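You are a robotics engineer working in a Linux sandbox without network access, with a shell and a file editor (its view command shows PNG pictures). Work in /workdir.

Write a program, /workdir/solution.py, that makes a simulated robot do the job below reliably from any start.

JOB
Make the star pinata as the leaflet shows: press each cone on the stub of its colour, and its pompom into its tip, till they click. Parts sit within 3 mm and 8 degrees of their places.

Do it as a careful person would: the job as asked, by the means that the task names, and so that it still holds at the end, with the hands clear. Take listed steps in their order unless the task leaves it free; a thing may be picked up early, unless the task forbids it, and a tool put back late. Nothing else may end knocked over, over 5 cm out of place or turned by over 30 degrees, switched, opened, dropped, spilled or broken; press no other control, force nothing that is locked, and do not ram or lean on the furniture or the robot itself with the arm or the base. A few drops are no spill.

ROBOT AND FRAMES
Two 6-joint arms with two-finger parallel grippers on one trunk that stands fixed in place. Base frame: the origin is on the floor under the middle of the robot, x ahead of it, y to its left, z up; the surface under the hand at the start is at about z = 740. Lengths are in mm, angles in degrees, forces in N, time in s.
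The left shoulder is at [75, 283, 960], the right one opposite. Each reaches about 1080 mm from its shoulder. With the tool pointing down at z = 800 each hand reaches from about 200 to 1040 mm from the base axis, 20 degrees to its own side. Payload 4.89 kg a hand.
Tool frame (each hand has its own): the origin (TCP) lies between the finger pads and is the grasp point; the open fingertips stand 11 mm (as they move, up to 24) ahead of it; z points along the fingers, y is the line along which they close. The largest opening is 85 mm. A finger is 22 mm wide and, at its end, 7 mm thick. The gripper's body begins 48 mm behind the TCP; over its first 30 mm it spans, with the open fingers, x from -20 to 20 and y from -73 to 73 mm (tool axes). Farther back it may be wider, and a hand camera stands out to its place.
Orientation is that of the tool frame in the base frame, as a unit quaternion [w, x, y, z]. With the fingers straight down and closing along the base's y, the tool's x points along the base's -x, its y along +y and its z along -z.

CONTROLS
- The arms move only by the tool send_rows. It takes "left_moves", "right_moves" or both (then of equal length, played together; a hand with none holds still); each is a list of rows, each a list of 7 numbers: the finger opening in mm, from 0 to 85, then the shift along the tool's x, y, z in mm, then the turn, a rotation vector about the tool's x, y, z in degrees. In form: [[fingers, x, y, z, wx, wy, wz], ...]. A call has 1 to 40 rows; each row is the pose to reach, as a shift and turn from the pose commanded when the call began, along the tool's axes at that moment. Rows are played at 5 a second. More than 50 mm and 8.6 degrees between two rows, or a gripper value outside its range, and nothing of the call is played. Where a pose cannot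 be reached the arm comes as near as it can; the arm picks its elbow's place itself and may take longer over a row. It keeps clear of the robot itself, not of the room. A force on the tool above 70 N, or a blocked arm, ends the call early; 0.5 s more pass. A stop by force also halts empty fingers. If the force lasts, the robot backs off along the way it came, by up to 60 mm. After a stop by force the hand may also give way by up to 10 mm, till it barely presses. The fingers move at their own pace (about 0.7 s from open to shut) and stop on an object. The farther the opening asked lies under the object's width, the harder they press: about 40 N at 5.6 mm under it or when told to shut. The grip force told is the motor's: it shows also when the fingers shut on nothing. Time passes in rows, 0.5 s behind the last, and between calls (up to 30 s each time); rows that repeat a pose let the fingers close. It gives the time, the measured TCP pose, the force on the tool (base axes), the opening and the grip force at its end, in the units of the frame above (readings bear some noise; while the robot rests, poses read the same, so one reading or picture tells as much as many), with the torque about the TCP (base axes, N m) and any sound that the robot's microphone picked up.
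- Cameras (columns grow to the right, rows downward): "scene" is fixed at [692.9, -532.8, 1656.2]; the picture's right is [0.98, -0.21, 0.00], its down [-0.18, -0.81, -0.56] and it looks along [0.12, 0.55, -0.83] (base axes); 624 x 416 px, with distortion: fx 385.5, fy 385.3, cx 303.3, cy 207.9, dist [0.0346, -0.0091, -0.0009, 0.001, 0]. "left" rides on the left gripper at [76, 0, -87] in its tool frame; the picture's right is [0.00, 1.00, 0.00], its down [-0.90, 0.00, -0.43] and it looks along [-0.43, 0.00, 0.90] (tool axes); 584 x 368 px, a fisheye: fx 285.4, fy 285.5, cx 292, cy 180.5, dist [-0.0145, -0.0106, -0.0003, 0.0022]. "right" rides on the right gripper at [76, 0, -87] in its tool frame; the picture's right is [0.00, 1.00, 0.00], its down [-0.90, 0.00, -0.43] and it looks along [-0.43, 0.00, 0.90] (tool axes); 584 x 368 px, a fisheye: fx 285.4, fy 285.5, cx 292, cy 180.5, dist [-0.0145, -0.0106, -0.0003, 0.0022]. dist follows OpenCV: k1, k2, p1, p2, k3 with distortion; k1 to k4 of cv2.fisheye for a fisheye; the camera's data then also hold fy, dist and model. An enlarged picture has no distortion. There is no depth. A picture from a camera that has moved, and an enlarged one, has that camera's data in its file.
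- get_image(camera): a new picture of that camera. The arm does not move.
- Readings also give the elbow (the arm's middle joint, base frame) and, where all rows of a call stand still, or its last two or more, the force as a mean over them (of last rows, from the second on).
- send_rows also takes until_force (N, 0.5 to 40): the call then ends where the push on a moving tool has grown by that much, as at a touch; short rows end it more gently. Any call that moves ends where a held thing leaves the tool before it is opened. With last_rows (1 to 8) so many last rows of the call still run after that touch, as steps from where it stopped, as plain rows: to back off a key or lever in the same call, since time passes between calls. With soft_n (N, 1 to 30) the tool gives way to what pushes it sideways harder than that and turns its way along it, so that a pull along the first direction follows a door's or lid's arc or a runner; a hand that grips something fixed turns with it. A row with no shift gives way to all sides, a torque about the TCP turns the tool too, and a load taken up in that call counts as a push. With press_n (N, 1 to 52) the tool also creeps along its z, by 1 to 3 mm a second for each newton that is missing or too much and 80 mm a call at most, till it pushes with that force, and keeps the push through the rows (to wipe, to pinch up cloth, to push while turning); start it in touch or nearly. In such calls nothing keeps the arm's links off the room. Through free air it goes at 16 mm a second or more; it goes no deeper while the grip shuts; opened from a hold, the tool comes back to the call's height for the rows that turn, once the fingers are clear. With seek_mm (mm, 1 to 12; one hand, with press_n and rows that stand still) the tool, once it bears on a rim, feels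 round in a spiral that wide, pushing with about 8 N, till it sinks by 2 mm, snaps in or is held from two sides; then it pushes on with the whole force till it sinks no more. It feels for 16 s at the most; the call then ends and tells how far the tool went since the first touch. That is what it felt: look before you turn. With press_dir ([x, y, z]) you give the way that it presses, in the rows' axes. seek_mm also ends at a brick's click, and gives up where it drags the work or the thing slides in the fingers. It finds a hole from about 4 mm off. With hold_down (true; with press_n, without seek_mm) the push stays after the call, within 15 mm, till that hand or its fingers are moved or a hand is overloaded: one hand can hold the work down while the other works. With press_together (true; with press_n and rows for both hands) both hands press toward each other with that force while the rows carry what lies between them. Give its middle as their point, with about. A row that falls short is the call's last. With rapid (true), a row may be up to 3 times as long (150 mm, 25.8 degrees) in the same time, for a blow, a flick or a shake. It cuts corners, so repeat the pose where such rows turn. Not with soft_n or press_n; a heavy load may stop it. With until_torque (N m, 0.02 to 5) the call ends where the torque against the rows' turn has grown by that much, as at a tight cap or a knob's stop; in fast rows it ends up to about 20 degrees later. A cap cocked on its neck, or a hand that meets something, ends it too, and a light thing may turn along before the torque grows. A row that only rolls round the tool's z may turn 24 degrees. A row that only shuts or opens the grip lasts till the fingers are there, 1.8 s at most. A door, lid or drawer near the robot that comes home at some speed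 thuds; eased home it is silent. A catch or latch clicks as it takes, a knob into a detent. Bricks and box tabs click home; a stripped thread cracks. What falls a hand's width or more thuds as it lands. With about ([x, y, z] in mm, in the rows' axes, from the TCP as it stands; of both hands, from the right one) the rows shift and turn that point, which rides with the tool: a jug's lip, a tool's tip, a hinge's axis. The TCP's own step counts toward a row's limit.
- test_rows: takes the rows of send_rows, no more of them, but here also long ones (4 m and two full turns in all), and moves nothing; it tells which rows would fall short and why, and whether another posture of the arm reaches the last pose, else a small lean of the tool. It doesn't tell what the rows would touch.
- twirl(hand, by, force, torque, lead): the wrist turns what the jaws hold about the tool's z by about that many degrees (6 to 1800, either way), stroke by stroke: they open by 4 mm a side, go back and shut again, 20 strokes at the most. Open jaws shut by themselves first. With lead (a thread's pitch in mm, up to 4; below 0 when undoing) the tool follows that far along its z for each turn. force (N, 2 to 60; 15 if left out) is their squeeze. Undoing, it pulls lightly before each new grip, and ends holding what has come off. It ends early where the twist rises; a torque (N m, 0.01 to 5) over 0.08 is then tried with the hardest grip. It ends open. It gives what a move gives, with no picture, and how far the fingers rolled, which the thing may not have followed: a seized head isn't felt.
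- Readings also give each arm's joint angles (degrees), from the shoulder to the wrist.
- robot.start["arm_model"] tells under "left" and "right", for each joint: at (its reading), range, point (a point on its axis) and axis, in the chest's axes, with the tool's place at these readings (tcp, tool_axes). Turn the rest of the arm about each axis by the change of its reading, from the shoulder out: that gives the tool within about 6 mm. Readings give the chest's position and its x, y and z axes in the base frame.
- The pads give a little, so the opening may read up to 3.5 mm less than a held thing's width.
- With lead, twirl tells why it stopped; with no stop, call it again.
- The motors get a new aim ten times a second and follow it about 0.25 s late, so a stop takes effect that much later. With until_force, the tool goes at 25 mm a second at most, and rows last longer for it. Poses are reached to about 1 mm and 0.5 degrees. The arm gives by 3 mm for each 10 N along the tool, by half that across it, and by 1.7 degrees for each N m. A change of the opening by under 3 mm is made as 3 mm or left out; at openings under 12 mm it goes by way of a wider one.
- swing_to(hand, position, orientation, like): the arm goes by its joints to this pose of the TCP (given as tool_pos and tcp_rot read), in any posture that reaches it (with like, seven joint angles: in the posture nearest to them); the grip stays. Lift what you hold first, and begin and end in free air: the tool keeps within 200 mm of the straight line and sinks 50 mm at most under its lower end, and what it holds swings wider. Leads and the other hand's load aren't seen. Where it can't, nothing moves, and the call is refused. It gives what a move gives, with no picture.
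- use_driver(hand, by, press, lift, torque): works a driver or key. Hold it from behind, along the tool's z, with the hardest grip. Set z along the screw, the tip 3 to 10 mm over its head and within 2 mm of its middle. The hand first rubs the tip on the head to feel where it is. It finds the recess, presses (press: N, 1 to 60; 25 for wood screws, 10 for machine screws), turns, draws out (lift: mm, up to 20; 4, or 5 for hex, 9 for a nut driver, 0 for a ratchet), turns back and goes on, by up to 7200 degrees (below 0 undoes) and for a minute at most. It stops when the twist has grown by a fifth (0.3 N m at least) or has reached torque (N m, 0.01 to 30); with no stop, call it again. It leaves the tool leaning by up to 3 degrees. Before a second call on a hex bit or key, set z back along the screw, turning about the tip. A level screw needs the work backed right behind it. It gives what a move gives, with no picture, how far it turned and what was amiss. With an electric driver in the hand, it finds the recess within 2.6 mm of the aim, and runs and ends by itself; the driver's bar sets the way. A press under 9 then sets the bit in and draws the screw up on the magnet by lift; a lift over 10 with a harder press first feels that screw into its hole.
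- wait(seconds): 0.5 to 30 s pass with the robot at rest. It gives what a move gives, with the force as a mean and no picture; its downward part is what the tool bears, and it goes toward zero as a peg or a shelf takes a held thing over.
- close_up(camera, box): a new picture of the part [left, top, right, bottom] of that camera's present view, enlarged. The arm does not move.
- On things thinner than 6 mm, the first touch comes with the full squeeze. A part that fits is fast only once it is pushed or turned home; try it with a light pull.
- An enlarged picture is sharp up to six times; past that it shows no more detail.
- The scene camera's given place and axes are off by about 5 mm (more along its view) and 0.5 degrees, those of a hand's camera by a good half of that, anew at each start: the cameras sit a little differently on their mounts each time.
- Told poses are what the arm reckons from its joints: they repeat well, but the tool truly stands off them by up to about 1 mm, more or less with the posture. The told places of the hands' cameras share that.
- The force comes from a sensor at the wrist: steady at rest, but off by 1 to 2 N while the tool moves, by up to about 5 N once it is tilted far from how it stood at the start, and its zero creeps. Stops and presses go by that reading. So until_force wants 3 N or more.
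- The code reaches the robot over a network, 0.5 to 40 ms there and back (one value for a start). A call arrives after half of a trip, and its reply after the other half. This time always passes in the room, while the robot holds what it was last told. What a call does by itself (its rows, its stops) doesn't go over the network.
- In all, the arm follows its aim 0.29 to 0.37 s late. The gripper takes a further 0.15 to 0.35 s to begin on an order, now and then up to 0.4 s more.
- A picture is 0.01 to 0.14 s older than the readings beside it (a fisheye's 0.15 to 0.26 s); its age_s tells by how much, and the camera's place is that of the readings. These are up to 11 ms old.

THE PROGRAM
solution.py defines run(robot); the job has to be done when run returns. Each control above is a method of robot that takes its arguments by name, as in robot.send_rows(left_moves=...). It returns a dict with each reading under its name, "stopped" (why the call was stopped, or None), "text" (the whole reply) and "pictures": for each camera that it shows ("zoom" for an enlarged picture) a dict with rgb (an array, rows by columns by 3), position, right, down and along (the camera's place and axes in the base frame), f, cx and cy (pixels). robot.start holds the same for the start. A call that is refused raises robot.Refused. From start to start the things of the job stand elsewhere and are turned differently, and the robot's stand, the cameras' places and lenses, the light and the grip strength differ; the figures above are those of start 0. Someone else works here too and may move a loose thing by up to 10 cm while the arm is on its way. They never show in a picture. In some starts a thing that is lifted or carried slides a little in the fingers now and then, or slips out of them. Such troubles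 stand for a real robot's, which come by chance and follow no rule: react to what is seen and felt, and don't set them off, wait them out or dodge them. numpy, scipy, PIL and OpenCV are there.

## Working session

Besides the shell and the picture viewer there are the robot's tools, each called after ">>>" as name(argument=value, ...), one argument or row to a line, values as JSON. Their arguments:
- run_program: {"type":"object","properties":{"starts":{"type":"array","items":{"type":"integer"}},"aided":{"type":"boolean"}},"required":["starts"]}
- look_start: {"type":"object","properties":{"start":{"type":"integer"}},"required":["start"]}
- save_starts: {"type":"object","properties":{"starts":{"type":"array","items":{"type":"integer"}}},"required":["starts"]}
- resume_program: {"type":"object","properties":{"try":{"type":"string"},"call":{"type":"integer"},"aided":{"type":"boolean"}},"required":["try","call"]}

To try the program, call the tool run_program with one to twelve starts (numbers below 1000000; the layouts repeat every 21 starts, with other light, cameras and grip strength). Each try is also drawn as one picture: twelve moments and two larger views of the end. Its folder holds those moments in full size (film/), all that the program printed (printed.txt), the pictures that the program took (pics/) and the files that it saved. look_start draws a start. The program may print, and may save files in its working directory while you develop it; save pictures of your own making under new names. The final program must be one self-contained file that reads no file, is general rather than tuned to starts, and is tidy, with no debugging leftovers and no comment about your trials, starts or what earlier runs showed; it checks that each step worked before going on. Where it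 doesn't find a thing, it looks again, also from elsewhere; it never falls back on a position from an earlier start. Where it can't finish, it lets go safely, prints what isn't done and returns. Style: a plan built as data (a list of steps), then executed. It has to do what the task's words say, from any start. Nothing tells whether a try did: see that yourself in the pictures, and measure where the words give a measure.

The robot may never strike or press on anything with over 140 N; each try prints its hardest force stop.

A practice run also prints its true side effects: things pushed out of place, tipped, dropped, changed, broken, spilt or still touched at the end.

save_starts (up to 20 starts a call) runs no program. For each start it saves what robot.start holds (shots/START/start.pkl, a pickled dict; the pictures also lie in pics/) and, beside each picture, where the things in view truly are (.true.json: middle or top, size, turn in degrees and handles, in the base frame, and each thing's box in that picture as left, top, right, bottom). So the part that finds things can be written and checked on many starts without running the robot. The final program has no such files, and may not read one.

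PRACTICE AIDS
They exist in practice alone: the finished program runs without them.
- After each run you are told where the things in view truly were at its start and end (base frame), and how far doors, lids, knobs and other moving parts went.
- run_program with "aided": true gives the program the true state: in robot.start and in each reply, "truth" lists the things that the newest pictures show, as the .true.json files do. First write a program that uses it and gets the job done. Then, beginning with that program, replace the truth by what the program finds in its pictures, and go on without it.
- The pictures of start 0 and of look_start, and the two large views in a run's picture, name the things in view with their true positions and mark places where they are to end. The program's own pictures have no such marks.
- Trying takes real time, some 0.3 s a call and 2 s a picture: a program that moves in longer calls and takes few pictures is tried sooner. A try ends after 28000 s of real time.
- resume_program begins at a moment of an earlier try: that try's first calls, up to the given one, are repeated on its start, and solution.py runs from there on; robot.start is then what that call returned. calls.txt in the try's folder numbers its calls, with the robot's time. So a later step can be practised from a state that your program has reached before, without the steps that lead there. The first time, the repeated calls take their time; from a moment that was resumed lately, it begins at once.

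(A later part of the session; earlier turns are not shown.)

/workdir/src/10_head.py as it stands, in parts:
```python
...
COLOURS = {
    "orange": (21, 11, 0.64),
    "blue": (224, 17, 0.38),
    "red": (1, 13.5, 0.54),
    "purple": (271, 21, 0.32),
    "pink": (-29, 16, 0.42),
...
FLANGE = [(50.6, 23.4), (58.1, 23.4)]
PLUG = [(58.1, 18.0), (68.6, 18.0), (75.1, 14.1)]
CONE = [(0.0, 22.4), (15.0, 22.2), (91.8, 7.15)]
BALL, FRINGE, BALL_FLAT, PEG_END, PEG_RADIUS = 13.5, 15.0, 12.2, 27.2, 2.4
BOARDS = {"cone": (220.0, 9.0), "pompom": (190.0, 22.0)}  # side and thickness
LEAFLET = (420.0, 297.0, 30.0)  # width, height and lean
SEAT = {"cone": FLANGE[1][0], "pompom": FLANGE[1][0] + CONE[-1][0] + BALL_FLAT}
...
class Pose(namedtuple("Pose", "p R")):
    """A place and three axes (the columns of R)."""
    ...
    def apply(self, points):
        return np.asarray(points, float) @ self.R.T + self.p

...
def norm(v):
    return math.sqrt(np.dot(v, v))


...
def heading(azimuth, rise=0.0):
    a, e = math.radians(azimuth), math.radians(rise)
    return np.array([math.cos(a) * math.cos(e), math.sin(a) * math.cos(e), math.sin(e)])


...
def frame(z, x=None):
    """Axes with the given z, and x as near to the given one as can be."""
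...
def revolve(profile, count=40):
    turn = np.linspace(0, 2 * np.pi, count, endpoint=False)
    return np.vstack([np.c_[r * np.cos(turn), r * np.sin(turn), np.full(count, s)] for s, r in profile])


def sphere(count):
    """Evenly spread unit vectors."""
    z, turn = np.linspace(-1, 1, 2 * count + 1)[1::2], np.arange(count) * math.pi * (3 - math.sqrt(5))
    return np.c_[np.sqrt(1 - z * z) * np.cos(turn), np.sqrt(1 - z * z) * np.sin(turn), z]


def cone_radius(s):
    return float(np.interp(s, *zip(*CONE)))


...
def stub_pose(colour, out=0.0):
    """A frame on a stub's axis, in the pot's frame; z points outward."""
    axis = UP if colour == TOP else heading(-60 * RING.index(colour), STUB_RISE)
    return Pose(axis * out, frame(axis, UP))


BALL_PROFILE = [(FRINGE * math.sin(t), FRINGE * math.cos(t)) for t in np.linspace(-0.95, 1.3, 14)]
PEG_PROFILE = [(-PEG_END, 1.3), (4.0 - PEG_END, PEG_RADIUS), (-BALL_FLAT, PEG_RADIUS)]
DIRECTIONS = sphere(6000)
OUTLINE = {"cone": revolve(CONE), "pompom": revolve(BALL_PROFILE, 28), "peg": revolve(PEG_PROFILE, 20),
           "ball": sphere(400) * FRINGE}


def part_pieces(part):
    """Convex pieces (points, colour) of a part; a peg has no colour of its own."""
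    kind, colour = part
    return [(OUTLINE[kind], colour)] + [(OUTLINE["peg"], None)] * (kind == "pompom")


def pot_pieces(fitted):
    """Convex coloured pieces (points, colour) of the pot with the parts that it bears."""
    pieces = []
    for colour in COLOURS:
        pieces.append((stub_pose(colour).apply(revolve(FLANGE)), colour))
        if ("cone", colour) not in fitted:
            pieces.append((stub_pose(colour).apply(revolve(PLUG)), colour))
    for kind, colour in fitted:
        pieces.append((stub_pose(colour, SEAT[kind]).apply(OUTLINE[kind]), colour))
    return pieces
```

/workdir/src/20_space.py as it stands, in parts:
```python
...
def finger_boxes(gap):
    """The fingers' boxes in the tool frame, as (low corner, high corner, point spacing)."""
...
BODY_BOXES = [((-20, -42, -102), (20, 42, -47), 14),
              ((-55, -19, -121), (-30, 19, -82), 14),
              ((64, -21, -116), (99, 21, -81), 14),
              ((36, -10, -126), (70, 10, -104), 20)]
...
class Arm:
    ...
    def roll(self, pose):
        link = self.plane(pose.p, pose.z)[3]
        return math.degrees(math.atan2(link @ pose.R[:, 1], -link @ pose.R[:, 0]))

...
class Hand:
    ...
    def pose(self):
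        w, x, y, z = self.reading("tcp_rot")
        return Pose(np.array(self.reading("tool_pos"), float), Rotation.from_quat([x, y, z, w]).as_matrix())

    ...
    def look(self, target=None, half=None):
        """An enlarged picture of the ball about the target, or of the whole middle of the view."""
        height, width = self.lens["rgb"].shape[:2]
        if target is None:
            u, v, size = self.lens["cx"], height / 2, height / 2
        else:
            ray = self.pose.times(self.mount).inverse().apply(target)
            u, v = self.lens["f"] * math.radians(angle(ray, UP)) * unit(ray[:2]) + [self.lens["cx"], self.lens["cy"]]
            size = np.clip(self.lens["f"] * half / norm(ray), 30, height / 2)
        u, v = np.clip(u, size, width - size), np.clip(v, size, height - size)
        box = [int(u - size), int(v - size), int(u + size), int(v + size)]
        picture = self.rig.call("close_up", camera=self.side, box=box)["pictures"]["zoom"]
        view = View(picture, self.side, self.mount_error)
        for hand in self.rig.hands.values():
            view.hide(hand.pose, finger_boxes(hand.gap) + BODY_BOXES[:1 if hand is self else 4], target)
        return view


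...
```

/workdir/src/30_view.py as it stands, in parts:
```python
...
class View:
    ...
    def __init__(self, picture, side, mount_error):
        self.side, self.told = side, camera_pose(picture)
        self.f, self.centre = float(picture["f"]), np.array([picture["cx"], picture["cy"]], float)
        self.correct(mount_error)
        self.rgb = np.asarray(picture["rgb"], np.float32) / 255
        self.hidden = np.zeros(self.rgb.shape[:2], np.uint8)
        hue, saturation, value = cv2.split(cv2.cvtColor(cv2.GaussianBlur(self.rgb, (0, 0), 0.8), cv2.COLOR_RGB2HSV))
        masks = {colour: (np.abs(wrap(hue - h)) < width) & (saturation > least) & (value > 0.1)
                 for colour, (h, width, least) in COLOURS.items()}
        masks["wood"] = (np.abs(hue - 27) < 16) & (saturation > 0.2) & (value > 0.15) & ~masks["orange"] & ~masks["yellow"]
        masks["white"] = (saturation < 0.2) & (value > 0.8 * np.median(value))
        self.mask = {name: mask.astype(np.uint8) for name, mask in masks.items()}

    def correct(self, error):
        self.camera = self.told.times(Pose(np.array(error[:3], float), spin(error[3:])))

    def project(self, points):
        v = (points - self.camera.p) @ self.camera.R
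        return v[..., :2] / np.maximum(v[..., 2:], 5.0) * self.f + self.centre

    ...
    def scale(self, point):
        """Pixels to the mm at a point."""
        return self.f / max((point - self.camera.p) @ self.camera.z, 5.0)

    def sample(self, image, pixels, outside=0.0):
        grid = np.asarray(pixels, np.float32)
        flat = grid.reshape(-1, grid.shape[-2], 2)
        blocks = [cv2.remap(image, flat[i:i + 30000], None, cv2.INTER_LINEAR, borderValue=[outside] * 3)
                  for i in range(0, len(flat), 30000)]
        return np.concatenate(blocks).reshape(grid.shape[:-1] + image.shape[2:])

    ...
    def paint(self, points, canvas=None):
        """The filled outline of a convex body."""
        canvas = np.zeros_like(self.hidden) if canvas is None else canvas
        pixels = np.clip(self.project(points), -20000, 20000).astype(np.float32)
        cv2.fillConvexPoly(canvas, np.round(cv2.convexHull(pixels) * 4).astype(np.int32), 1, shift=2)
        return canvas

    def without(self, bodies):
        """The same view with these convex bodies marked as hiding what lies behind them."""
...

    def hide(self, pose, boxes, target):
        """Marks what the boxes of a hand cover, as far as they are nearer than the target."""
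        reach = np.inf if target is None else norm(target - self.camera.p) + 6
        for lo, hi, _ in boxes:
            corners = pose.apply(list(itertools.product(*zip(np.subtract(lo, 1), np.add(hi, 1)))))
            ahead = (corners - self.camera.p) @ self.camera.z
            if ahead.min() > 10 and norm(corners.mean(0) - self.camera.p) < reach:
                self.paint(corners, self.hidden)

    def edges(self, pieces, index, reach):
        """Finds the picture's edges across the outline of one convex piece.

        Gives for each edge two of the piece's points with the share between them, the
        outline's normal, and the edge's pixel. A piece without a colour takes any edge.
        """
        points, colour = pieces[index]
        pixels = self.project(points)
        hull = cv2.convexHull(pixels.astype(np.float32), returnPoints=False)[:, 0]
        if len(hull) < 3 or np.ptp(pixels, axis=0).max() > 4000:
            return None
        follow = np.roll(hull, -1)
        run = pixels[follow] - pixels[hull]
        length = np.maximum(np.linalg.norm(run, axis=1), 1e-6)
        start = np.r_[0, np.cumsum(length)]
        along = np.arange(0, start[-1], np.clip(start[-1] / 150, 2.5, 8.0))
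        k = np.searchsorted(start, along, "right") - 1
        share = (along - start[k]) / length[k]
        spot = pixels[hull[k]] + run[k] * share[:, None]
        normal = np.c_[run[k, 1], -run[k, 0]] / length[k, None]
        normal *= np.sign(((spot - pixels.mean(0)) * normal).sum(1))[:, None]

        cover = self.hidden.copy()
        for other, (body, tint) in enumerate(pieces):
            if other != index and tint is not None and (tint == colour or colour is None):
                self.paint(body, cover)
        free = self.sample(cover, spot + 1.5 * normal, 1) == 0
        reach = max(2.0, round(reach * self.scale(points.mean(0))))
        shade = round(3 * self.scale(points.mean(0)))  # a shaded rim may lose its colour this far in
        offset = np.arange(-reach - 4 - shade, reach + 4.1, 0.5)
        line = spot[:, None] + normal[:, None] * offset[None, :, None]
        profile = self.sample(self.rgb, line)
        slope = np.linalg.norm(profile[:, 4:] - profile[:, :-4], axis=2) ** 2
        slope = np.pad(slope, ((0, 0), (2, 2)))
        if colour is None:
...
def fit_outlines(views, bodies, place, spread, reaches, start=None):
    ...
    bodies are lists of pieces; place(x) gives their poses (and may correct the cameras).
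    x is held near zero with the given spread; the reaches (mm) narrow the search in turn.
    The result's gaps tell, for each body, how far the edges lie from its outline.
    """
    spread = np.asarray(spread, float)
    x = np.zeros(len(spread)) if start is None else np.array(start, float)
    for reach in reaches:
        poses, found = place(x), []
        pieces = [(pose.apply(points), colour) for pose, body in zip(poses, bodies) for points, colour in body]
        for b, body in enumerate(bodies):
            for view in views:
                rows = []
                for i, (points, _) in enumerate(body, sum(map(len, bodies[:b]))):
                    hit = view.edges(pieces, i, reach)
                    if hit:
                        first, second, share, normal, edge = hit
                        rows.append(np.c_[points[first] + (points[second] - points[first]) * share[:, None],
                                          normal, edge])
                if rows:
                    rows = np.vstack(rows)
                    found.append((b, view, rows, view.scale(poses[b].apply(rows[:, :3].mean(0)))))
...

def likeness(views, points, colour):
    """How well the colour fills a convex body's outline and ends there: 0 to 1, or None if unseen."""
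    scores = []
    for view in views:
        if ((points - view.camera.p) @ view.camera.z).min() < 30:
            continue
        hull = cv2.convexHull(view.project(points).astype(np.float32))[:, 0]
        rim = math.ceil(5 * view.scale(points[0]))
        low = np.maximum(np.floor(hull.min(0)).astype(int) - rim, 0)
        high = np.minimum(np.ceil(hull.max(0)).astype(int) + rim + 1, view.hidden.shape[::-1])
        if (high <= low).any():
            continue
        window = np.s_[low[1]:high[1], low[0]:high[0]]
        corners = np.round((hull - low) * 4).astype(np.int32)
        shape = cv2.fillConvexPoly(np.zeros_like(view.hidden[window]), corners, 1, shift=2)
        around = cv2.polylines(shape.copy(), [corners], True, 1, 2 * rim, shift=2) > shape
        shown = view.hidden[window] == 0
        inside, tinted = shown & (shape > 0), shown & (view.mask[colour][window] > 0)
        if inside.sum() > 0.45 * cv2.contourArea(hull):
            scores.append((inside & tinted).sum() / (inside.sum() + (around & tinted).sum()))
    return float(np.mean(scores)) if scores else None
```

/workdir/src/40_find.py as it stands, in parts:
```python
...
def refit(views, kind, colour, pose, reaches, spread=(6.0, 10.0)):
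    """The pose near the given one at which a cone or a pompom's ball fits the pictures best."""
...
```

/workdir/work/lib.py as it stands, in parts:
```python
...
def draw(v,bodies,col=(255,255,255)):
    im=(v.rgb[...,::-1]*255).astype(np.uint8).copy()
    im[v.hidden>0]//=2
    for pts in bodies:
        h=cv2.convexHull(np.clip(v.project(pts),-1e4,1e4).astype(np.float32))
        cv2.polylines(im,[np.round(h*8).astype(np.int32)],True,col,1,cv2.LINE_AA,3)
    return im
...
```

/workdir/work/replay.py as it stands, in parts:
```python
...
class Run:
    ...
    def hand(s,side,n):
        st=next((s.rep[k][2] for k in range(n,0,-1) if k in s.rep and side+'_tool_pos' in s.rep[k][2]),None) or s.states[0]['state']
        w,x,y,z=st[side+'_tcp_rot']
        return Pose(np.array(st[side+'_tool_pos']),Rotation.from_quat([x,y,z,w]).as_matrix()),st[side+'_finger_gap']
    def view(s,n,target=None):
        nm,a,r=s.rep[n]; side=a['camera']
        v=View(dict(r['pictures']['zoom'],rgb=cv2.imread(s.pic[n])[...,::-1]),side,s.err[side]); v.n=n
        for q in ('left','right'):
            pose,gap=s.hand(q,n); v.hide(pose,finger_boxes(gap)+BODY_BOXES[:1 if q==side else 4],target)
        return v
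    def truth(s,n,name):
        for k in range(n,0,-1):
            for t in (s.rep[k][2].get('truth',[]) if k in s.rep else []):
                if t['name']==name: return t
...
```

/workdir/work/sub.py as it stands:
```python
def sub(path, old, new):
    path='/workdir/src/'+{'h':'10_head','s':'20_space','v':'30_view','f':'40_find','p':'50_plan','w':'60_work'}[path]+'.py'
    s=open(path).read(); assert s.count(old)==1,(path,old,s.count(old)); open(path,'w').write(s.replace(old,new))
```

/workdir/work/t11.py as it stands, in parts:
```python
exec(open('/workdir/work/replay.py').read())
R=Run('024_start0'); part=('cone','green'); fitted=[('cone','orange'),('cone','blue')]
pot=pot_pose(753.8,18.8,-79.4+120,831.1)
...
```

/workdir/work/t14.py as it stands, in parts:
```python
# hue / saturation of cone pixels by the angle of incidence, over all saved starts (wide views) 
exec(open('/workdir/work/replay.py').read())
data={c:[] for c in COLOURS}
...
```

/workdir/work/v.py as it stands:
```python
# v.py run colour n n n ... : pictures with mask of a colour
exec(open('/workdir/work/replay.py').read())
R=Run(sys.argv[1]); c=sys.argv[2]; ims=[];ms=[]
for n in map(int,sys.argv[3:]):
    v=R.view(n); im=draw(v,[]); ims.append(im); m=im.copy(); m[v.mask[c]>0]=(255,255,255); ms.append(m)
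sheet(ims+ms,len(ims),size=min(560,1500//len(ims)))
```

>>> resume_program(
  try="027_start0",
  call=140,
  aided=true,
)

```text
start 0: the program ran to its end; ended at 358 s after 45 calls; force stops 0; side effects: pinata cone red is still touched; picture: runs/028_start0/film.png
truly, at the start (base frame, mm): papered pinata pot middle [779.0, 22.0, 812.0], turned -39.0 degrees; yellow cone middle [700.0, 303.0, 767.0], turned -158.0 degrees; red cone middle [880.0, 481.0, 795.0], turned -92.0 degrees; blue cone middle [721.0, 384.0, 765.0], turned 13.0 degrees; orange cone middle [809.0, 313.0, 765.0], turned -113.0 degrees; green cone middle [692.0, 510.0, 765.0], turned 97.0 degrees; pink cone middle [787.0, 380.0, 765.0], turned 2.0 degrees; purple cone middle [870.0, 407.0, 765.0], turned -115.0 degrees; yellow pompom middle [735.0, -210.0, 768.0], turned -90.0 degrees; red pompom middle [800.0, -145.0, 768.0], turned -90.0 degrees; blue pompom middle [865.0, -145.0, 768.0], turned -90.0 degrees; orange pompom middle [683.0, -166.0, 749.0], turned 69.0 degrees; green pompom middle [758.0, -338.0, 750.0], turned -19.0 degrees; pink pompom middle [670.0, -310.0, 750.0], turned -125.0 degrees; purple pompom middle [911.0, -279.0, 749.0], turned 60.0 degrees; pompom board middle [800.0, -210.0, 751.0], turned -90.0 degrees
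truly, at the end (base frame, mm): papered pinata pot middle [753.0, 20.0, 812.0], turned 99.0 degrees; yellow cone middle [700.0, 303.0, 767.0], turned -158.0 degrees; red cone middle [740.0, 131.0, 889.0], turned 35.0 degrees; blue cone middle [665.0, 54.0, 874.0], turned -108.0 degrees; orange cone middle [679.0, -39.0, 874.0], turned -38.0 degrees; green cone middle [767.0, -73.0, 874.0], turned 14.0 degrees; pink cone middle [787.0, 380.0, 765.0], turned 1.0 degrees; purple cone middle [870.0, 407.0, 765.0], turned -115.0 degrees; yellow pompom middle [735.0, -210.0, 768.0], turned -90.0 degrees; red pompom middle [800.0, -145.0, 768.0], turned -90.0 degrees; blue pompom middle [865.0, -145.0, 768.0], turned -90.0 degrees; orange pompom middle [683.0, -166.0, 749.0], turned 69.0 degrees; green pompom middle [758.0, -338.0, 750.0], turned -19.0 degrees; pink pompom middle [670.0, -310.0, 750.0], turned -125.0 degrees; purple pompom middle [911.0, -279.0, 749.0], turned 60.0 degrees; cone board middle [802.0, 407.0, 744.0], turned -92.0 degrees
t335 R 17 rows  -> [644.5  88.5 988.2] F[ 0.5 -0.1 -0.5] gap 80.1/0 of 80.0
fetch (cone, red) left
  #172 t338 L 11 rows  -> [839.9 477.6 937.8] F[-0.2 -0.7 -0.6] gap 80.4/0 of 80.0
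  #173 close_up left
  = locate 1/1 views red cone mid [879.3 480.4 796.5] az -6 tilt 1 [truth #173 [880. 480. 795.] tilt 0 yaw -92.0] like (0.87) (0.2s)
  = choose_grasp Grasp(cost 1.4 <[872.4 479.2 798.5] z az 10.0 tilt 145.4 x az -170.8> open 54 direct True) load <[22.3  0.  42.7] z az -180.0 tilt 144.0 x az 0.0> (1.9s)
  #174 t342 L 8 rows  -> [847.7 475.  836.2] F[ 0.2 -1.1 -2.6] gap 54.3/0 of 53.7
  #175 close_up left
  = locate 2/2 views red cone mid [879.3 480.3 796.7] az -2 tilt 1 [truth #175 [880. 480. 795.] tilt 0 yaw -92.0] like (0.87, 0.85) (0.3s)
  = choose_grasp Grasp(cost 1.4 <[872.5 478.7 798.7] z az 13.2 tilt 145.1 x az -167.5> open 54 direct True) load <[22.3  0.  42.7] z az -180.0 tilt 144.0 x az 0.0> (0.4s)
  #176 t344 L 1 rows  -> [848.3 472.5 835.2] F[ 0.3 -1.2 -2.5] gap 54.3/0 of 53.7
  take (cone, red) left Grasp(cost 1.4 <[872.5 478.7 798.7] z az 13.2 tilt 145.1 x az -167.5> open 54 direct True)
    #177 t346 L 10 rows {'until_force': 5} -> [871.9 478.5 799. ] F[ 0.3 -1.1 -2.9] gap 54.3/0 of 53.7
    #178 t348 L 2 rows  -> [871.8 478.5 799.1] F[ 0.1 -1.  -2.7] gap 38.4/6 of 36.6
    #179 t350 L 5 rows  -> [871.9 479.2 839.1] F[ 0. -1. -3.] gap 38.4/6 of 36.6
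set_on (cone, red) left
  watch (cone, red) left
  #180 t355 L 25 rows  -> [738.1 140.  895.9] F[-0.4  1.4  2. ] gap 38.7/7 of 36.6
  #181 close_up left
  #182 close_up right
    like (0.87, None)
  = measure in seat frame [-18.6 -10.2  45.3] lean 27.6 moved [-13.1  20.9 -11. ] 27.7 | red cone mid [733.9 150.5 892.3] az 78 tilt 43 [truth #182 [734. 139. 888.] tilt 64 yaw 16.0] | pot [753.2  21.4 831.6] yaw 98.9 [truth #182 [753.  20. 812.] tilt 0 yaw 99.0] (0.4s)
  #183 t358 L 10 rows  -> [743.3 136.5 894.5] F[0.2 1.1 2.2] gap 38.7/7 of 36.6
  #184 close_up left
  #185 close_up right
    like (0.75, 0.56)
  = measure in seat frame [ 3.8  6.1 37.4] lean 1.0 moved [5.4 5.3 5. ] 1.3 | red cone mid [739.1 147.6 893.2] az 100 tilt 66 [truth #185 [740. 131. 889.] tilt 80 yaw 35.0] | pot [752.9  21.4 830.6] yaw 98.9 [truth #185 [753.  20. 812.] tilt 0 yaw 99.0] (0.3s)
fit cone red: the red cone lies badly in the fingers
LEFT [('fit', 'cone', 'red'), ('fit', 'cone', 'purple'), ('fit', 'cone', 'pink'), ('fit', 'cone', 'yellow'), ('station', 'pompom'), ('fit', 'pompom', 'orange'), ('fit', 'pompom', 'blue')]
```

```bash
cd /workdir; cut -c1-230 runs/028_start0/printed.txt | sed -n 1,62p; python work/v.py 028_start0 red 181 182 184 185
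```

```text
==== step 6 ('fit', 'cone', 'red') after call 140
present (cone, red) left
  #141 t267 L 15 rows  -> [ 499.8  399.8 1100.8] F[ 0.1  0.2 -0.1] gap 52.8/0 of 52.5
  hold right 90.15
    #142 t272 R 21 rows  -> [752.5  18.8 954.1] F[0.7 0.5 0.8] gap 54.0/0 of 54.0
    #143 close_up right
    = pot_likeness 0.89 (0.0s)
    = locate_pot [752.3  20.2 831.1] yaw -79.6 [truth #143 [753.  19. 812.] tilt 0 yaw -80.0] (0.1s)
    #144 t274 R 10 rows {'until_force': 7} -> [752.   20.3 914.2] F[0.1 0.  1. ] gap 54.0/0 of 54.0
    #145 t277 R 2 rows  -> [752.5  20.1 914.4] F[0.9 0.4 0.8] gap 35.7/40 of 0.0
  #146 t280 R 13 rows  -> [752.2  20.2 914.4] F[0.2 0.5 0.7] gap 35.7/40 of 0.0
  #147 t284 R 15 rows  -> [752.6  19.1 914.6] F[-0.4 -0.4  0.5] gap 35.7/40 of 0.0
  #148 close_up right
  = pot_likeness 0.92 (0.0s)
  = locate_pot [752.6  20.1 831.1] yaw 98.9 [truth #148 [753.  20. 812.] tilt 0 yaw 99.0] (0.1s)
  #149 t285 R 2 rows  -> [752.6  19.1 914.6] F[0.3 0.3 0.6] gap 54.0/0 of 54.0
  #150 t286 R 2 rows  -> [752.8  19.1 953.9] F[0.2 0.4 0.5] gap 54.0/0 of 54.0
  watch (cone, red) left
    #151 t290 R 14 rows  -> [643.9  87.2 987.7] F[ 0.9 -0.2 -0.5] gap 80.1/0 of 80.0
fetch (cone, red) left
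  #152 t294 L 14 rows  -> [839.7 477.9 938.2] F[ 0.  -0.4 -1.2] gap 80.7/0 of 80.0
  #153 close_up left
  = locate 1/1 views red cone mid [879.7 481.1 796.3] az -6 tilt 1 [truth #153 [880. 481. 795.] tilt 0 yaw -92.0] like (0.87) (0.2s)
  = choose_grasp Grasp(cost 1.4 <[872.8 480.  798.2] z az 9.3 tilt 145.1 x az -171.3> open 54 direct True) load <[22.3  0.  42.7] z az -180.0 tilt 144.0 x az 0.0> (2.1s)
  #154 t298 L 8 rows  -> [846.8 475.6 835.4] F[ 0.2 -0.9 -2.7] gap 53.7/0 of 53.7
  #155 close_up left
  = locate 2/2 views red cone mid [890.9 482.6 796.7] az -171 tilt 14 [truth #155 [880. 481. 795.] tilt 0 yaw -92.0] like (0.80, 0.93) (0.3s)
  = choose_grasp Grasp(cost 1.8 <[884.9 481.6 798. ] z az 9.4 tilt 138.2 x az -170.6> open 54 direct True) load <[17.8  0.  45.6] z az -180.0 tilt 152.0 x az 0.0> (0.5s)
  #156 t300 L 1 rows  -> [855.7 477.5 832.1] F[ 0.2 -1.1 -2.8] gap 53.7/0 of 53.7
  take (cone, red) left Grasp(cost 1.8 <[884.9 481.6 798. ] z az 9.4 tilt 138.2 x az -170.6> open 54 direct True)
    #157 t303 L 11 rows {'until_force': 5} -> [884.8 481.  797.8] F[ 0.2 -0.9 -3. ] gap 53.7/0 of 53.7
    #158 t304 L 2 rows  -> [884.7 481.  797.7] F[ 0.  -1.1 -3.2] gap 36.9/0 of 36.3
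    #159 t306 L 2 rows  -> [884.7 481.  797.6] F[ 0.1 -1.1 -2.9] gap 53.7/0 of 53.7
    #160 t308 L 7 rows  -> [856.3 477.4 832.2] F[ 0.4 -1.7 -3.6] gap 53.7/0 of 53.7
fit cone red: the fingers did not get round the red cone
recover
  #161 t311 L 13 rows  -> [ 499.3  400.4 1100.1] F[ 0.4  0.3 -0.1] gap 53.7/0 of 53.7
  #162 t315 R 15 rows  -> [ 499.4 -400.  1098.5] F[0.7 0.6 0.7] gap 80.1/0 of 80.0
  survey
    #163 t318 L 13 rows  -> [ 729.6  130.  1149.4] F[-0.3 -0.1  0. ] gap 85.2/0 of 85.0
    #164 close_up left
    #165 t321 L 11 rows  -> [ 728.6  400.2 1150.8] F[ 0.1 -0.7  0. ] gap 85.2/0 of 85.0
    #166 close_up left
    #167 t324 R 13 rows  -> [ 730.4 -131.  1150.2] F[0.4 0.  0.5] gap 85.2/0 of 85.0
    #168 close_up right
    #169 t327 R 11 rows  -> [ 729.6 -400.2 1149.2] F[0.6 0.2 0.6] gap 85.2/0 of 85.0
    #170 close_up right
    = notice [752.1  19.9 831.1] yaw 98.9 [truth #170 [753.  20. 812.] tilt 0 yaw 99.0]
        red cone mid [879.3 481.7 794.4] az -134 tilt 3 [truth #170 [880. 480. 795.] tilt 0 yaw -92.0]
        purple cone mid [868.2 407.5 766. ] az 156 tilt 100 [truth #170 [870. 407. 765.] tilt 101 yaw -115.0]
        pink cone mid [785.4 381.6 765.5] az -90 tilt 94 [truth #170 [787. 380. 765.] tilt 101 yaw 1.0]
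        yellow cone mid [698.5 303.5 767.7] az 112 tilt 82 [truth #170 [700. 303. 767.] tilt 83 yaw -158.0]
        orange pompom mid [ 675.3 -166.7  746.2] az -51 tilt 0 [truth #170 [ 683. -166.  749.] tilt 66 yaw 69.0]
        blue pompom mid [ 863.6 -145.1  769.4] az -161 tilt 0 [truth #170 [ 865. -145.  768.] tilt 0 yaw -90.0]
        red pompom mid [ 798.1 -145.3  769.3] az 40 tilt 0 [truth #170 [ 800. -145.  768.] tilt 0 yaw -90.0]
        purple pompom mid [ 909.2 -284.5  745.4] az 160 tilt 0 [truth #170 [ 911. -279.  749.] tilt 66 yaw 60.0]
        pink pompom mid [ 672.8 -305.1  745.2] az 12 tilt 0 [truth #170 [ 670. -310.  750.] tilt 66 yaw -125.0]
        green pompom mid [ 751.  -336.6  744.1] az 133 tilt 0 [truth #170 [ 758. -338.  750.] tilt 66 yaw -19.0]
        yellow pompom mid [ 734.7 -210.1  770.1] az 63 tilt 0 [truth #170 [ 735. -210.  768.] tilt 0 yaw -90.0]
        cone board <[800.  406.7 749. ] z az 0.0 tilt 0.0 x az 87.0> [truth #170 [802. 407. 744.] tilt 0 yaw -92.0]
        pompom board <[ 798.8 -209.1  762. ] z az 0.0 tilt 0.0 x az 0.0> [truth #168 [ 800. -210.  751.] tilt 0 yaw -90.0]
        leaflet <[1147.4   47.3  868.6] z az 21.3 tilt 30.0 x az -68.7> (3.3s)
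```

View /workdir/work/t.png

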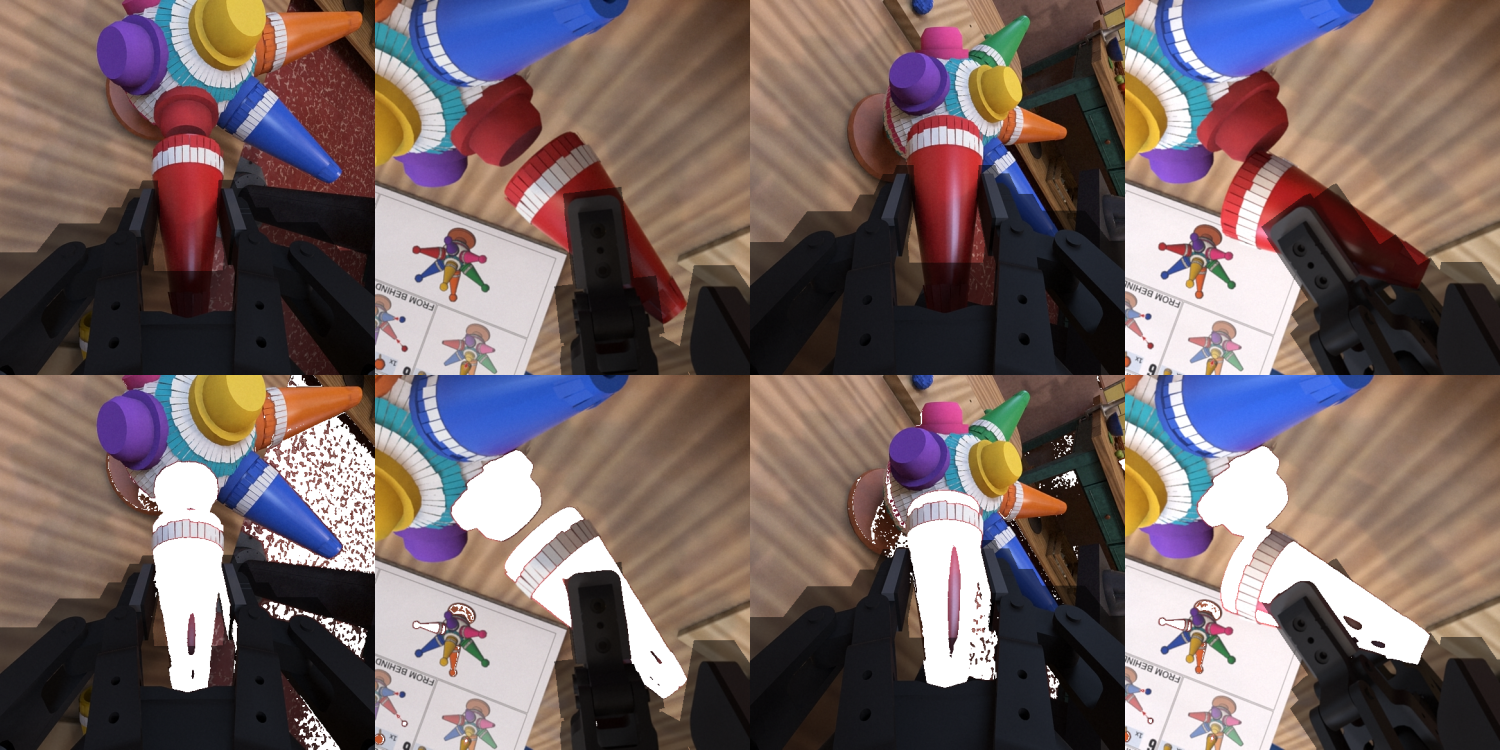

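```bash
cd /workdir; cat > work/t15.py <<'EOF'
exec(open('/workdir/work/replay.py').read())
ims=[]
for name,n,c in [('027_start0',153,'red'),('027_start0',153,'purple'),('028_start0',155,'red'),('024_start0',39,'orange'),('024_start0',77,'blue'),('024_start0',115,'green'),('027_start0',155,'pink')]:
    R=Run(name); v=R.view(n); t=R.truth(n,c+' cone')
    a=heading(t['yaw']-90,90-t['tilt']); P=Pose(np.array(t['centre'])-45.9*a,frame(a))
    P=refit([v],'cone',c,P,(2,1.2,1),(1,1))
    P=Pose(P.p,frame(P.z,v.camera.p-P.p))
    S,T=np.meshgrid(np.arange(-4,30,0.1),np.radians(np.arange(-70,70,0.7)),indexing='ij')
    r=np.interp(S,*zip(*CONE)); w=P.apply(np.dstack([r*np.cos(T),r*np.sin(T),S]))
    im=(v.sample(v.rgb,v.project(w))[...,::-1]*255).astype(np.uint8).copy()
    for s in range(0,30,5): cv2.line(im,(0,s*10+40),(10,s*10+40),(0,255,255)); cv2.putText(im,str(s),(12,s*10+44),0,0.4,(0,255,255))
    m=v.sample(v.mask[c].astype(np.float32),v.project(w))[:,50:150].mean(1); k=np.flatnonzero(np.diff((m>0.5)*1)); print(c,S[k,0])
    ims.append(im)
R=Run('028_start0')
cv2.imwrite('/workdir/work/t.png',np.vstack([np.hstack(ims),cv2.copyMakeBorder(np.hstack([draw(R.view(153),[]),draw(R.view(155),[])]),0,0,0,1400-1168,0)]))
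EOF
python work/t15.py
```

```text
red [ 0.3  8.1 18.8]
purple [ 0.   8.5 18.6]
red [-0.2  8.1 18.6]
orange [ 0.3  8.6 19.2]
blue [-3.6  8.9 18.5]
green [-2.2  9.  19. ]
pink [ 9.5 19.6]
```

View /workdir/work/t.png

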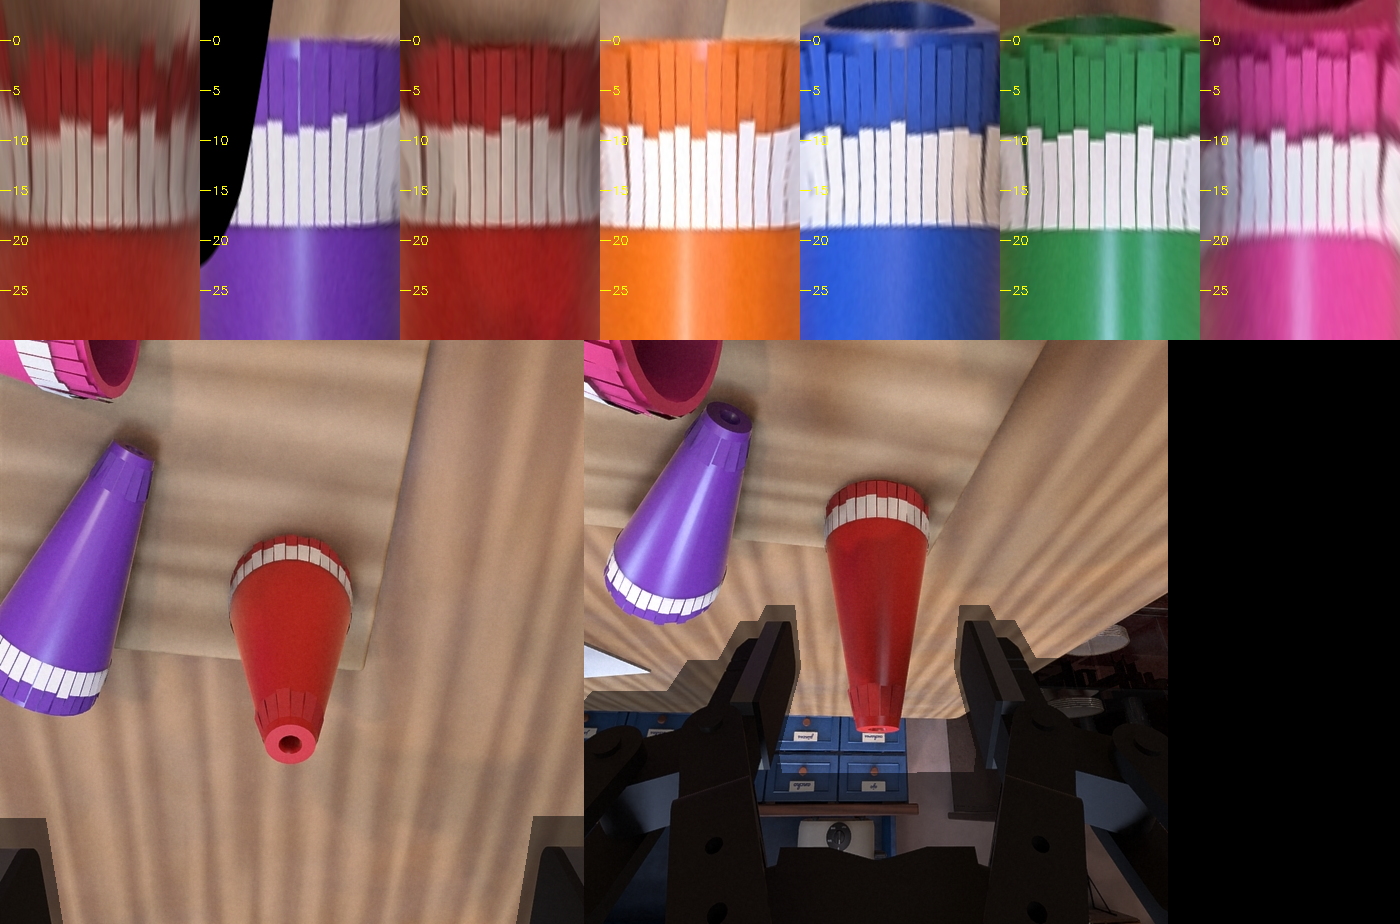

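```bash
cd /workdir; cp -r src work/src_v2; python - <<'EOF'
exec(open('work/sub.py').read())
sub('h','''CONE = [(0.0, 22.4), (15.0, 22.2), (91.8, 7.15)]
''','''CONE = [(0.0, 22.4), (15.0, 22.2), (91.8, 7.15)]
BAND = (8.9, 18.8)  # where a cone is white
''')
s=open('src/10_head.py').read()
i=s.index('DIRECTIONS = sphere(6000)')
s=s[:i]+'''DIRECTIONS = sphere(6000)
OUTLINE = {"cone": revolve(CONE), "pompom": revolve(BALL_PROFILE, 28), "ball": sphere(400) * FRINGE}
PEG = revolve(PEG_PROFILE, 20)
SEAMS = [revolve([(s, cone_radius(s)), (s + way, cone_radius(s + way))]) for s, way in zip(BAND, (-1, 1))]

# A convex piece of a body; or a seam: a ring where the colour ends, followed by a ring on its coloured side.
Piece = namedtuple("Piece", "points colour seam", defaults=[False])


def part_pieces(kind, colour):
    """The pieces of a cone, a pompom or just its ball; a peg has no colour of its own."""
    extras = {"cone": [Piece(seam, colour, True) for seam in SEAMS], "pompom": [Piece(PEG, None)], "ball": []}
    return [Piece(OUTLINE[kind], colour)] + extras[kind]


def pot_pieces(fitted):
    """The coloured pieces of the pot with the parts that it bears."""
    pieces = []
    for colour in COLOURS:
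        pieces.append(Piece(stub_pose(colour).apply(revolve(FLANGE)), colour))
        if ("cone", colour) not in fitted:
            pieces.append(Piece(stub_pose(colour).apply(revolve(PLUG)), colour))
    for kind, colour in fitted:
        pieces.append(Piece(stub_pose(colour, SEAT[kind]).apply(OUTLINE[kind]), colour))
    return pieces
'''
open('src/10_head.py','w').write(s)

sub('v','''        self.mask = {name: mask.astype(np.uint8) for name, mask in masks.items()}
''','''        self.mask = {name: mask.astype(np.uint8) for name, mask in masks.items()}
        drab = ~np.any(list(masks.values()), 0) | (value < 0.18) | masks["wood"] & (value < 0.5 * np.median(value))
        self.drab = cv2.dilate(cv2.erode(drab.astype(np.uint8), np.ones((5, 5))), np.ones((9, 9)))  # what may be a hand
''')
sub('v','''    def hide(self, pose, boxes, target):
        """Marks what the boxes of a hand cover, as far as they are nearer than the target."""
        reach = np.inf if target is None else norm(target - self.camera.p) + 6
        for lo, hi, _ in boxes:
            corners = pose.apply(list(itertools.product(*zip(np.subtract(lo, 1), np.add(hi, 1)))))
            ahead = (corners - self.camera.p) @ self.camera.z
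            if ahead.min() > 10 and norm(corners.mean(0) - self.camera.p) < reach:
                self.paint(corners, self.hidden)
''','''    def hide(self, pose, boxes):
        """Marks what a hand covers: the drab pixels within its boxes."""
        corners = [pose.apply(list(itertools.product(*zip(np.subtract(lo, 2), np.add(hi, 2))))) for lo, hi, _ in boxes]
        self.hidden |= self.without(corners).hidden & self.drab

    def facing(self, ring, least):
        """The sides of a ring that face the camera, as indices of their two ends."""
        outward, sight = ring - ring.mean(0), self.camera.p - ring
        first = np.flatnonzero((outward * sight).sum(1) > least * norm(outward[0]) * norm(sight[0]))
        return first, (first + 1) % len(ring)
''')
sub('v','''        """Finds the picture's edges across the outline of one convex piece.
''','''        """Finds the picture's edges across the outline of one piece.
''')
sub('v','''        points, colour = pieces[index]
        pixels = self.project(points)
        hull = cv2.convexHull(pixels.astype(np.float32), returnPoints=False)[:, 0]
        if len(hull) < 3 or np.ptp(pixels, axis=0).max() > 4000:
            return None
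        follow = np.roll(hull, -1)
''','''        points, colour, seam = pieces[index]
        pixels = self.project(points)
        if seam:
            hull, follow = self.facing(points[:len(points) // 2], 0.3)
            inner = pixels[hull + len(points) // 2]
        else:
            hull = cv2.convexHull(pixels.astype(np.float32), returnPoints=False)[:, 0]
            follow, inner = np.roll(hull, -1), pixels.mean(0)
        if len(hull) < 3 or np.ptp(pixels, axis=0).max() > 4000:
            return None
''')
sub('v','''        normal *= np.sign(((spot - pixels.mean(0)) * normal).sum(1))[:, None]

        cover = self.hidden.copy()
        for other, (body, tint) in enumerate(pieces):
            if other != index and tint is not None and (tint == colour or colour is None):
                self.paint(body, cover)
''','''        normal *= np.sign(((pixels[hull] - inner)[k] * normal).sum(1))[:, None]

        cover = self.hidden.copy()
        for other in pieces[:index] + pieces[index + 1:]:
            if other.colour and colour in (other.colour, None) and not (seam or other.seam):
                self.paint(other.points, cover)
''')
sub('v','''        pieces = [(pose.apply(points), colour) for pose, body in zip(poses, bodies) for points, colour in body]''',
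'''        pieces = [piece._replace(points=pose.apply(piece.points)) for pose, body in zip(poses, bodies) for piece in body]''')
sub('v','''                for i, (points, _) in enumerate(body, sum(map(len, bodies[:b]))):''','''                for i, (points, _, _) in enumerate(body, sum(map(len, bodies[:b]))):''')
s=open('src/30_view.py').read()
i=s.index('def likeness(')
s=s[:i]+'''def likeness(views, pieces, pose):
    """How well a body's colour fills its outline, but for its band, and ends there: 0 to 1, or None if unseen."""
    points, colour, scores = pose.apply(pieces[0].points), pieces[0].colour, []
    rings = [pose.apply(piece.points[:len(piece.points) // 2]) for piece in pieces if piece.seam]
    for view in views:
        if ((points - view.camera.p) @ view.camera.z).min() < 30:
            continue
        hull = cv2.convexHull(view.project(points).astype(np.float32))[:, 0]
        rim = math.ceil(5 * view.scale(points[0]))
        low = np.maximum(np.floor(hull.min(0)).astype(int) - rim, 0)
        high = np.minimum(np.ceil(hull.max(0)).astype(int) + rim + 1, view.hidden.shape[::-1])
        if (high <= low).any():
            continue
        window = np.s_[low[1]:high[1], low[0]:high[0]]
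        corners = np.round((hull - low) * 4).astype(np.int32)
        shape = cv2.fillConvexPoly(np.zeros_like(view.hidden[window]), corners, 1, shift=2)
        around = cv2.polylines(shape.copy(), [corners], True, 1, 2 * rim, shift=2) > shape
        band = np.zeros_like(shape)
        if rings:
            first, second = view.facing(rings[0], 0.0)
            lower, upper = np.round((view.project(np.array(rings)) - low) * 4).astype(np.int32)
            cv2.fillPoly(band, list(np.stack([lower[first], lower[second], upper[second], upper[first]], 1)), 1, shift=2)
        shown, tinted = view.hidden[window] == 0, view.mask[colour][window] > 0
        inside = shown & (shape > 0)
        if inside.sum() > 0.3 * cv2.contourArea(hull):
            scores.append((inside & (tinted ^ (band > 0))).sum() / (inside.sum() + (around & shown & tinted).sum()))
    return float(np.mean(scores)) if scores else None
'''
open('src/30_view.py','w').write(s)
sub('s','''            view.hide(hand.pose, finger_boxes(hand.gap) + BODY_BOXES[:1 if hand is self else 4], target)''','''            view.hide(hand.pose, finger_boxes(hand.gap) + BODY_BOXES[:1 if hand is self else 4])''')
EOF
grep -n "likeness\|OUTLINE\|part_pieces\|pot_pieces\|support" src/[3-6]*.py work/dev_tail.py | cut -c1-200
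```

```text
src/30_view.py:191:def support(gaps, within=0.8):
src/30_view.py:206:def likeness(views, pieces, pose):
src/40_find.py:41:    return slid(best, fit_outlines(views, [pot_pieces(fitted)], lambda x: [slid(best, x)], [8, 8, 8], (9, 5, 2.5, 1.2)).x)
src/40_find.py:44:def pot_likeness(view, pot, fitted):
src/40_find.py:51:            scores.append(likeness([view], stub.apply(revolve(profile, 20)), colour))
src/40_find.py:66:    x = fit_outlines(views, [pot_pieces([])], place, [10, 10, 10, 1] + [4, 4, 4, 0.4, 0.4, 0.4] * 2, (8, 4, 2, 1, 1)).x
src/40_find.py:85:    points = OUTLINE["cone"] if kind == "cone" else OUTLINE["ball"]
src/40_find.py:95:    points = OUTLINE["cone"] if kind == "cone" else OUTLINE["ball"]
src/40_find.py:98:        scores = [likeness(views, pose.apply(points), colour) or 0.0 for pose in poses]
src/40_find.py:185:    pose = nudged(pose, fit_outlines(views, [part_pieces(("pompom", colour))], lambda x: [nudged(pose, x)], spread, (2, 1.5, 1)).x)
src/40_find.py:200:        score = likeness(views, slipped.apply(OUTLINE[kind][::2]), colour) or 0.0
src/40_find.py:216:    return place(fit_outlines(views, [part_pieces(part), pot_pieces(fitted)], place, spread, reaches).x)
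src/50_plan.py:49:        bodies = [points * 1.06 for points, _ in pot_pieces(self.fitted)]
src/60_work.py:110:        agreeing = [view.side for view in views if pot_likeness(view, pot, []) > 0.88]
src/60_work.py:126:        pot = slid(pot, fit_outlines([view], [pot_pieces(world.fitted)], lambda x: [slid(pot, x)], [5, 5, 5], (7, 3, 1.5)).x)
src/60_work.py:127:        if pot_likeness(view, pot, world.fitted) < 0.6:
src/60_work.py:130:            if pot is None or pot_likeness(view, pot, world.fitted) < 0.6:
src/60_work.py:138:        shape = OUTLINE["cone" if kind == "cone" else "ball"]
src/60_work.py:140:        if len(views) > 1 and (score < 0.5 or any((likeness([view], pose.apply(shape), colour) or 1) < 0.45 for view in views)):
src/60_work.py:164:        if (likeness(views, pose.apply(OUTLINE[kind]), colour) or 0) < 0.4:
src/60_work.py:468:            seen = (likeness([view], pose.apply(OUTLINE[kind]), colour) or 0) > 0.55
src/60_work.py:498:                missing -= {part for part in PARTS if (likeness([view], world.seat(part).apply(OUTLINE[part[0]]), part[1]) or 0) > 0.3}
work/dev_tail.py:117:                      + " like " + brief([likeness([v], m.world.loose[part].apply(OUTLINE["cone" if part[0] == "cone" else "ball"]), part[1]) for v in views]), True)
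work/dev_tail.py:122:pot_likeness = traced(pot_likeness, lambda r, *a: brief(r), True)
work/dev_tail.py:171:    log("  like", brief([likeness([v], r[0].apply(OUTLINE[part[0]]), part[1]) for v in views]))
```

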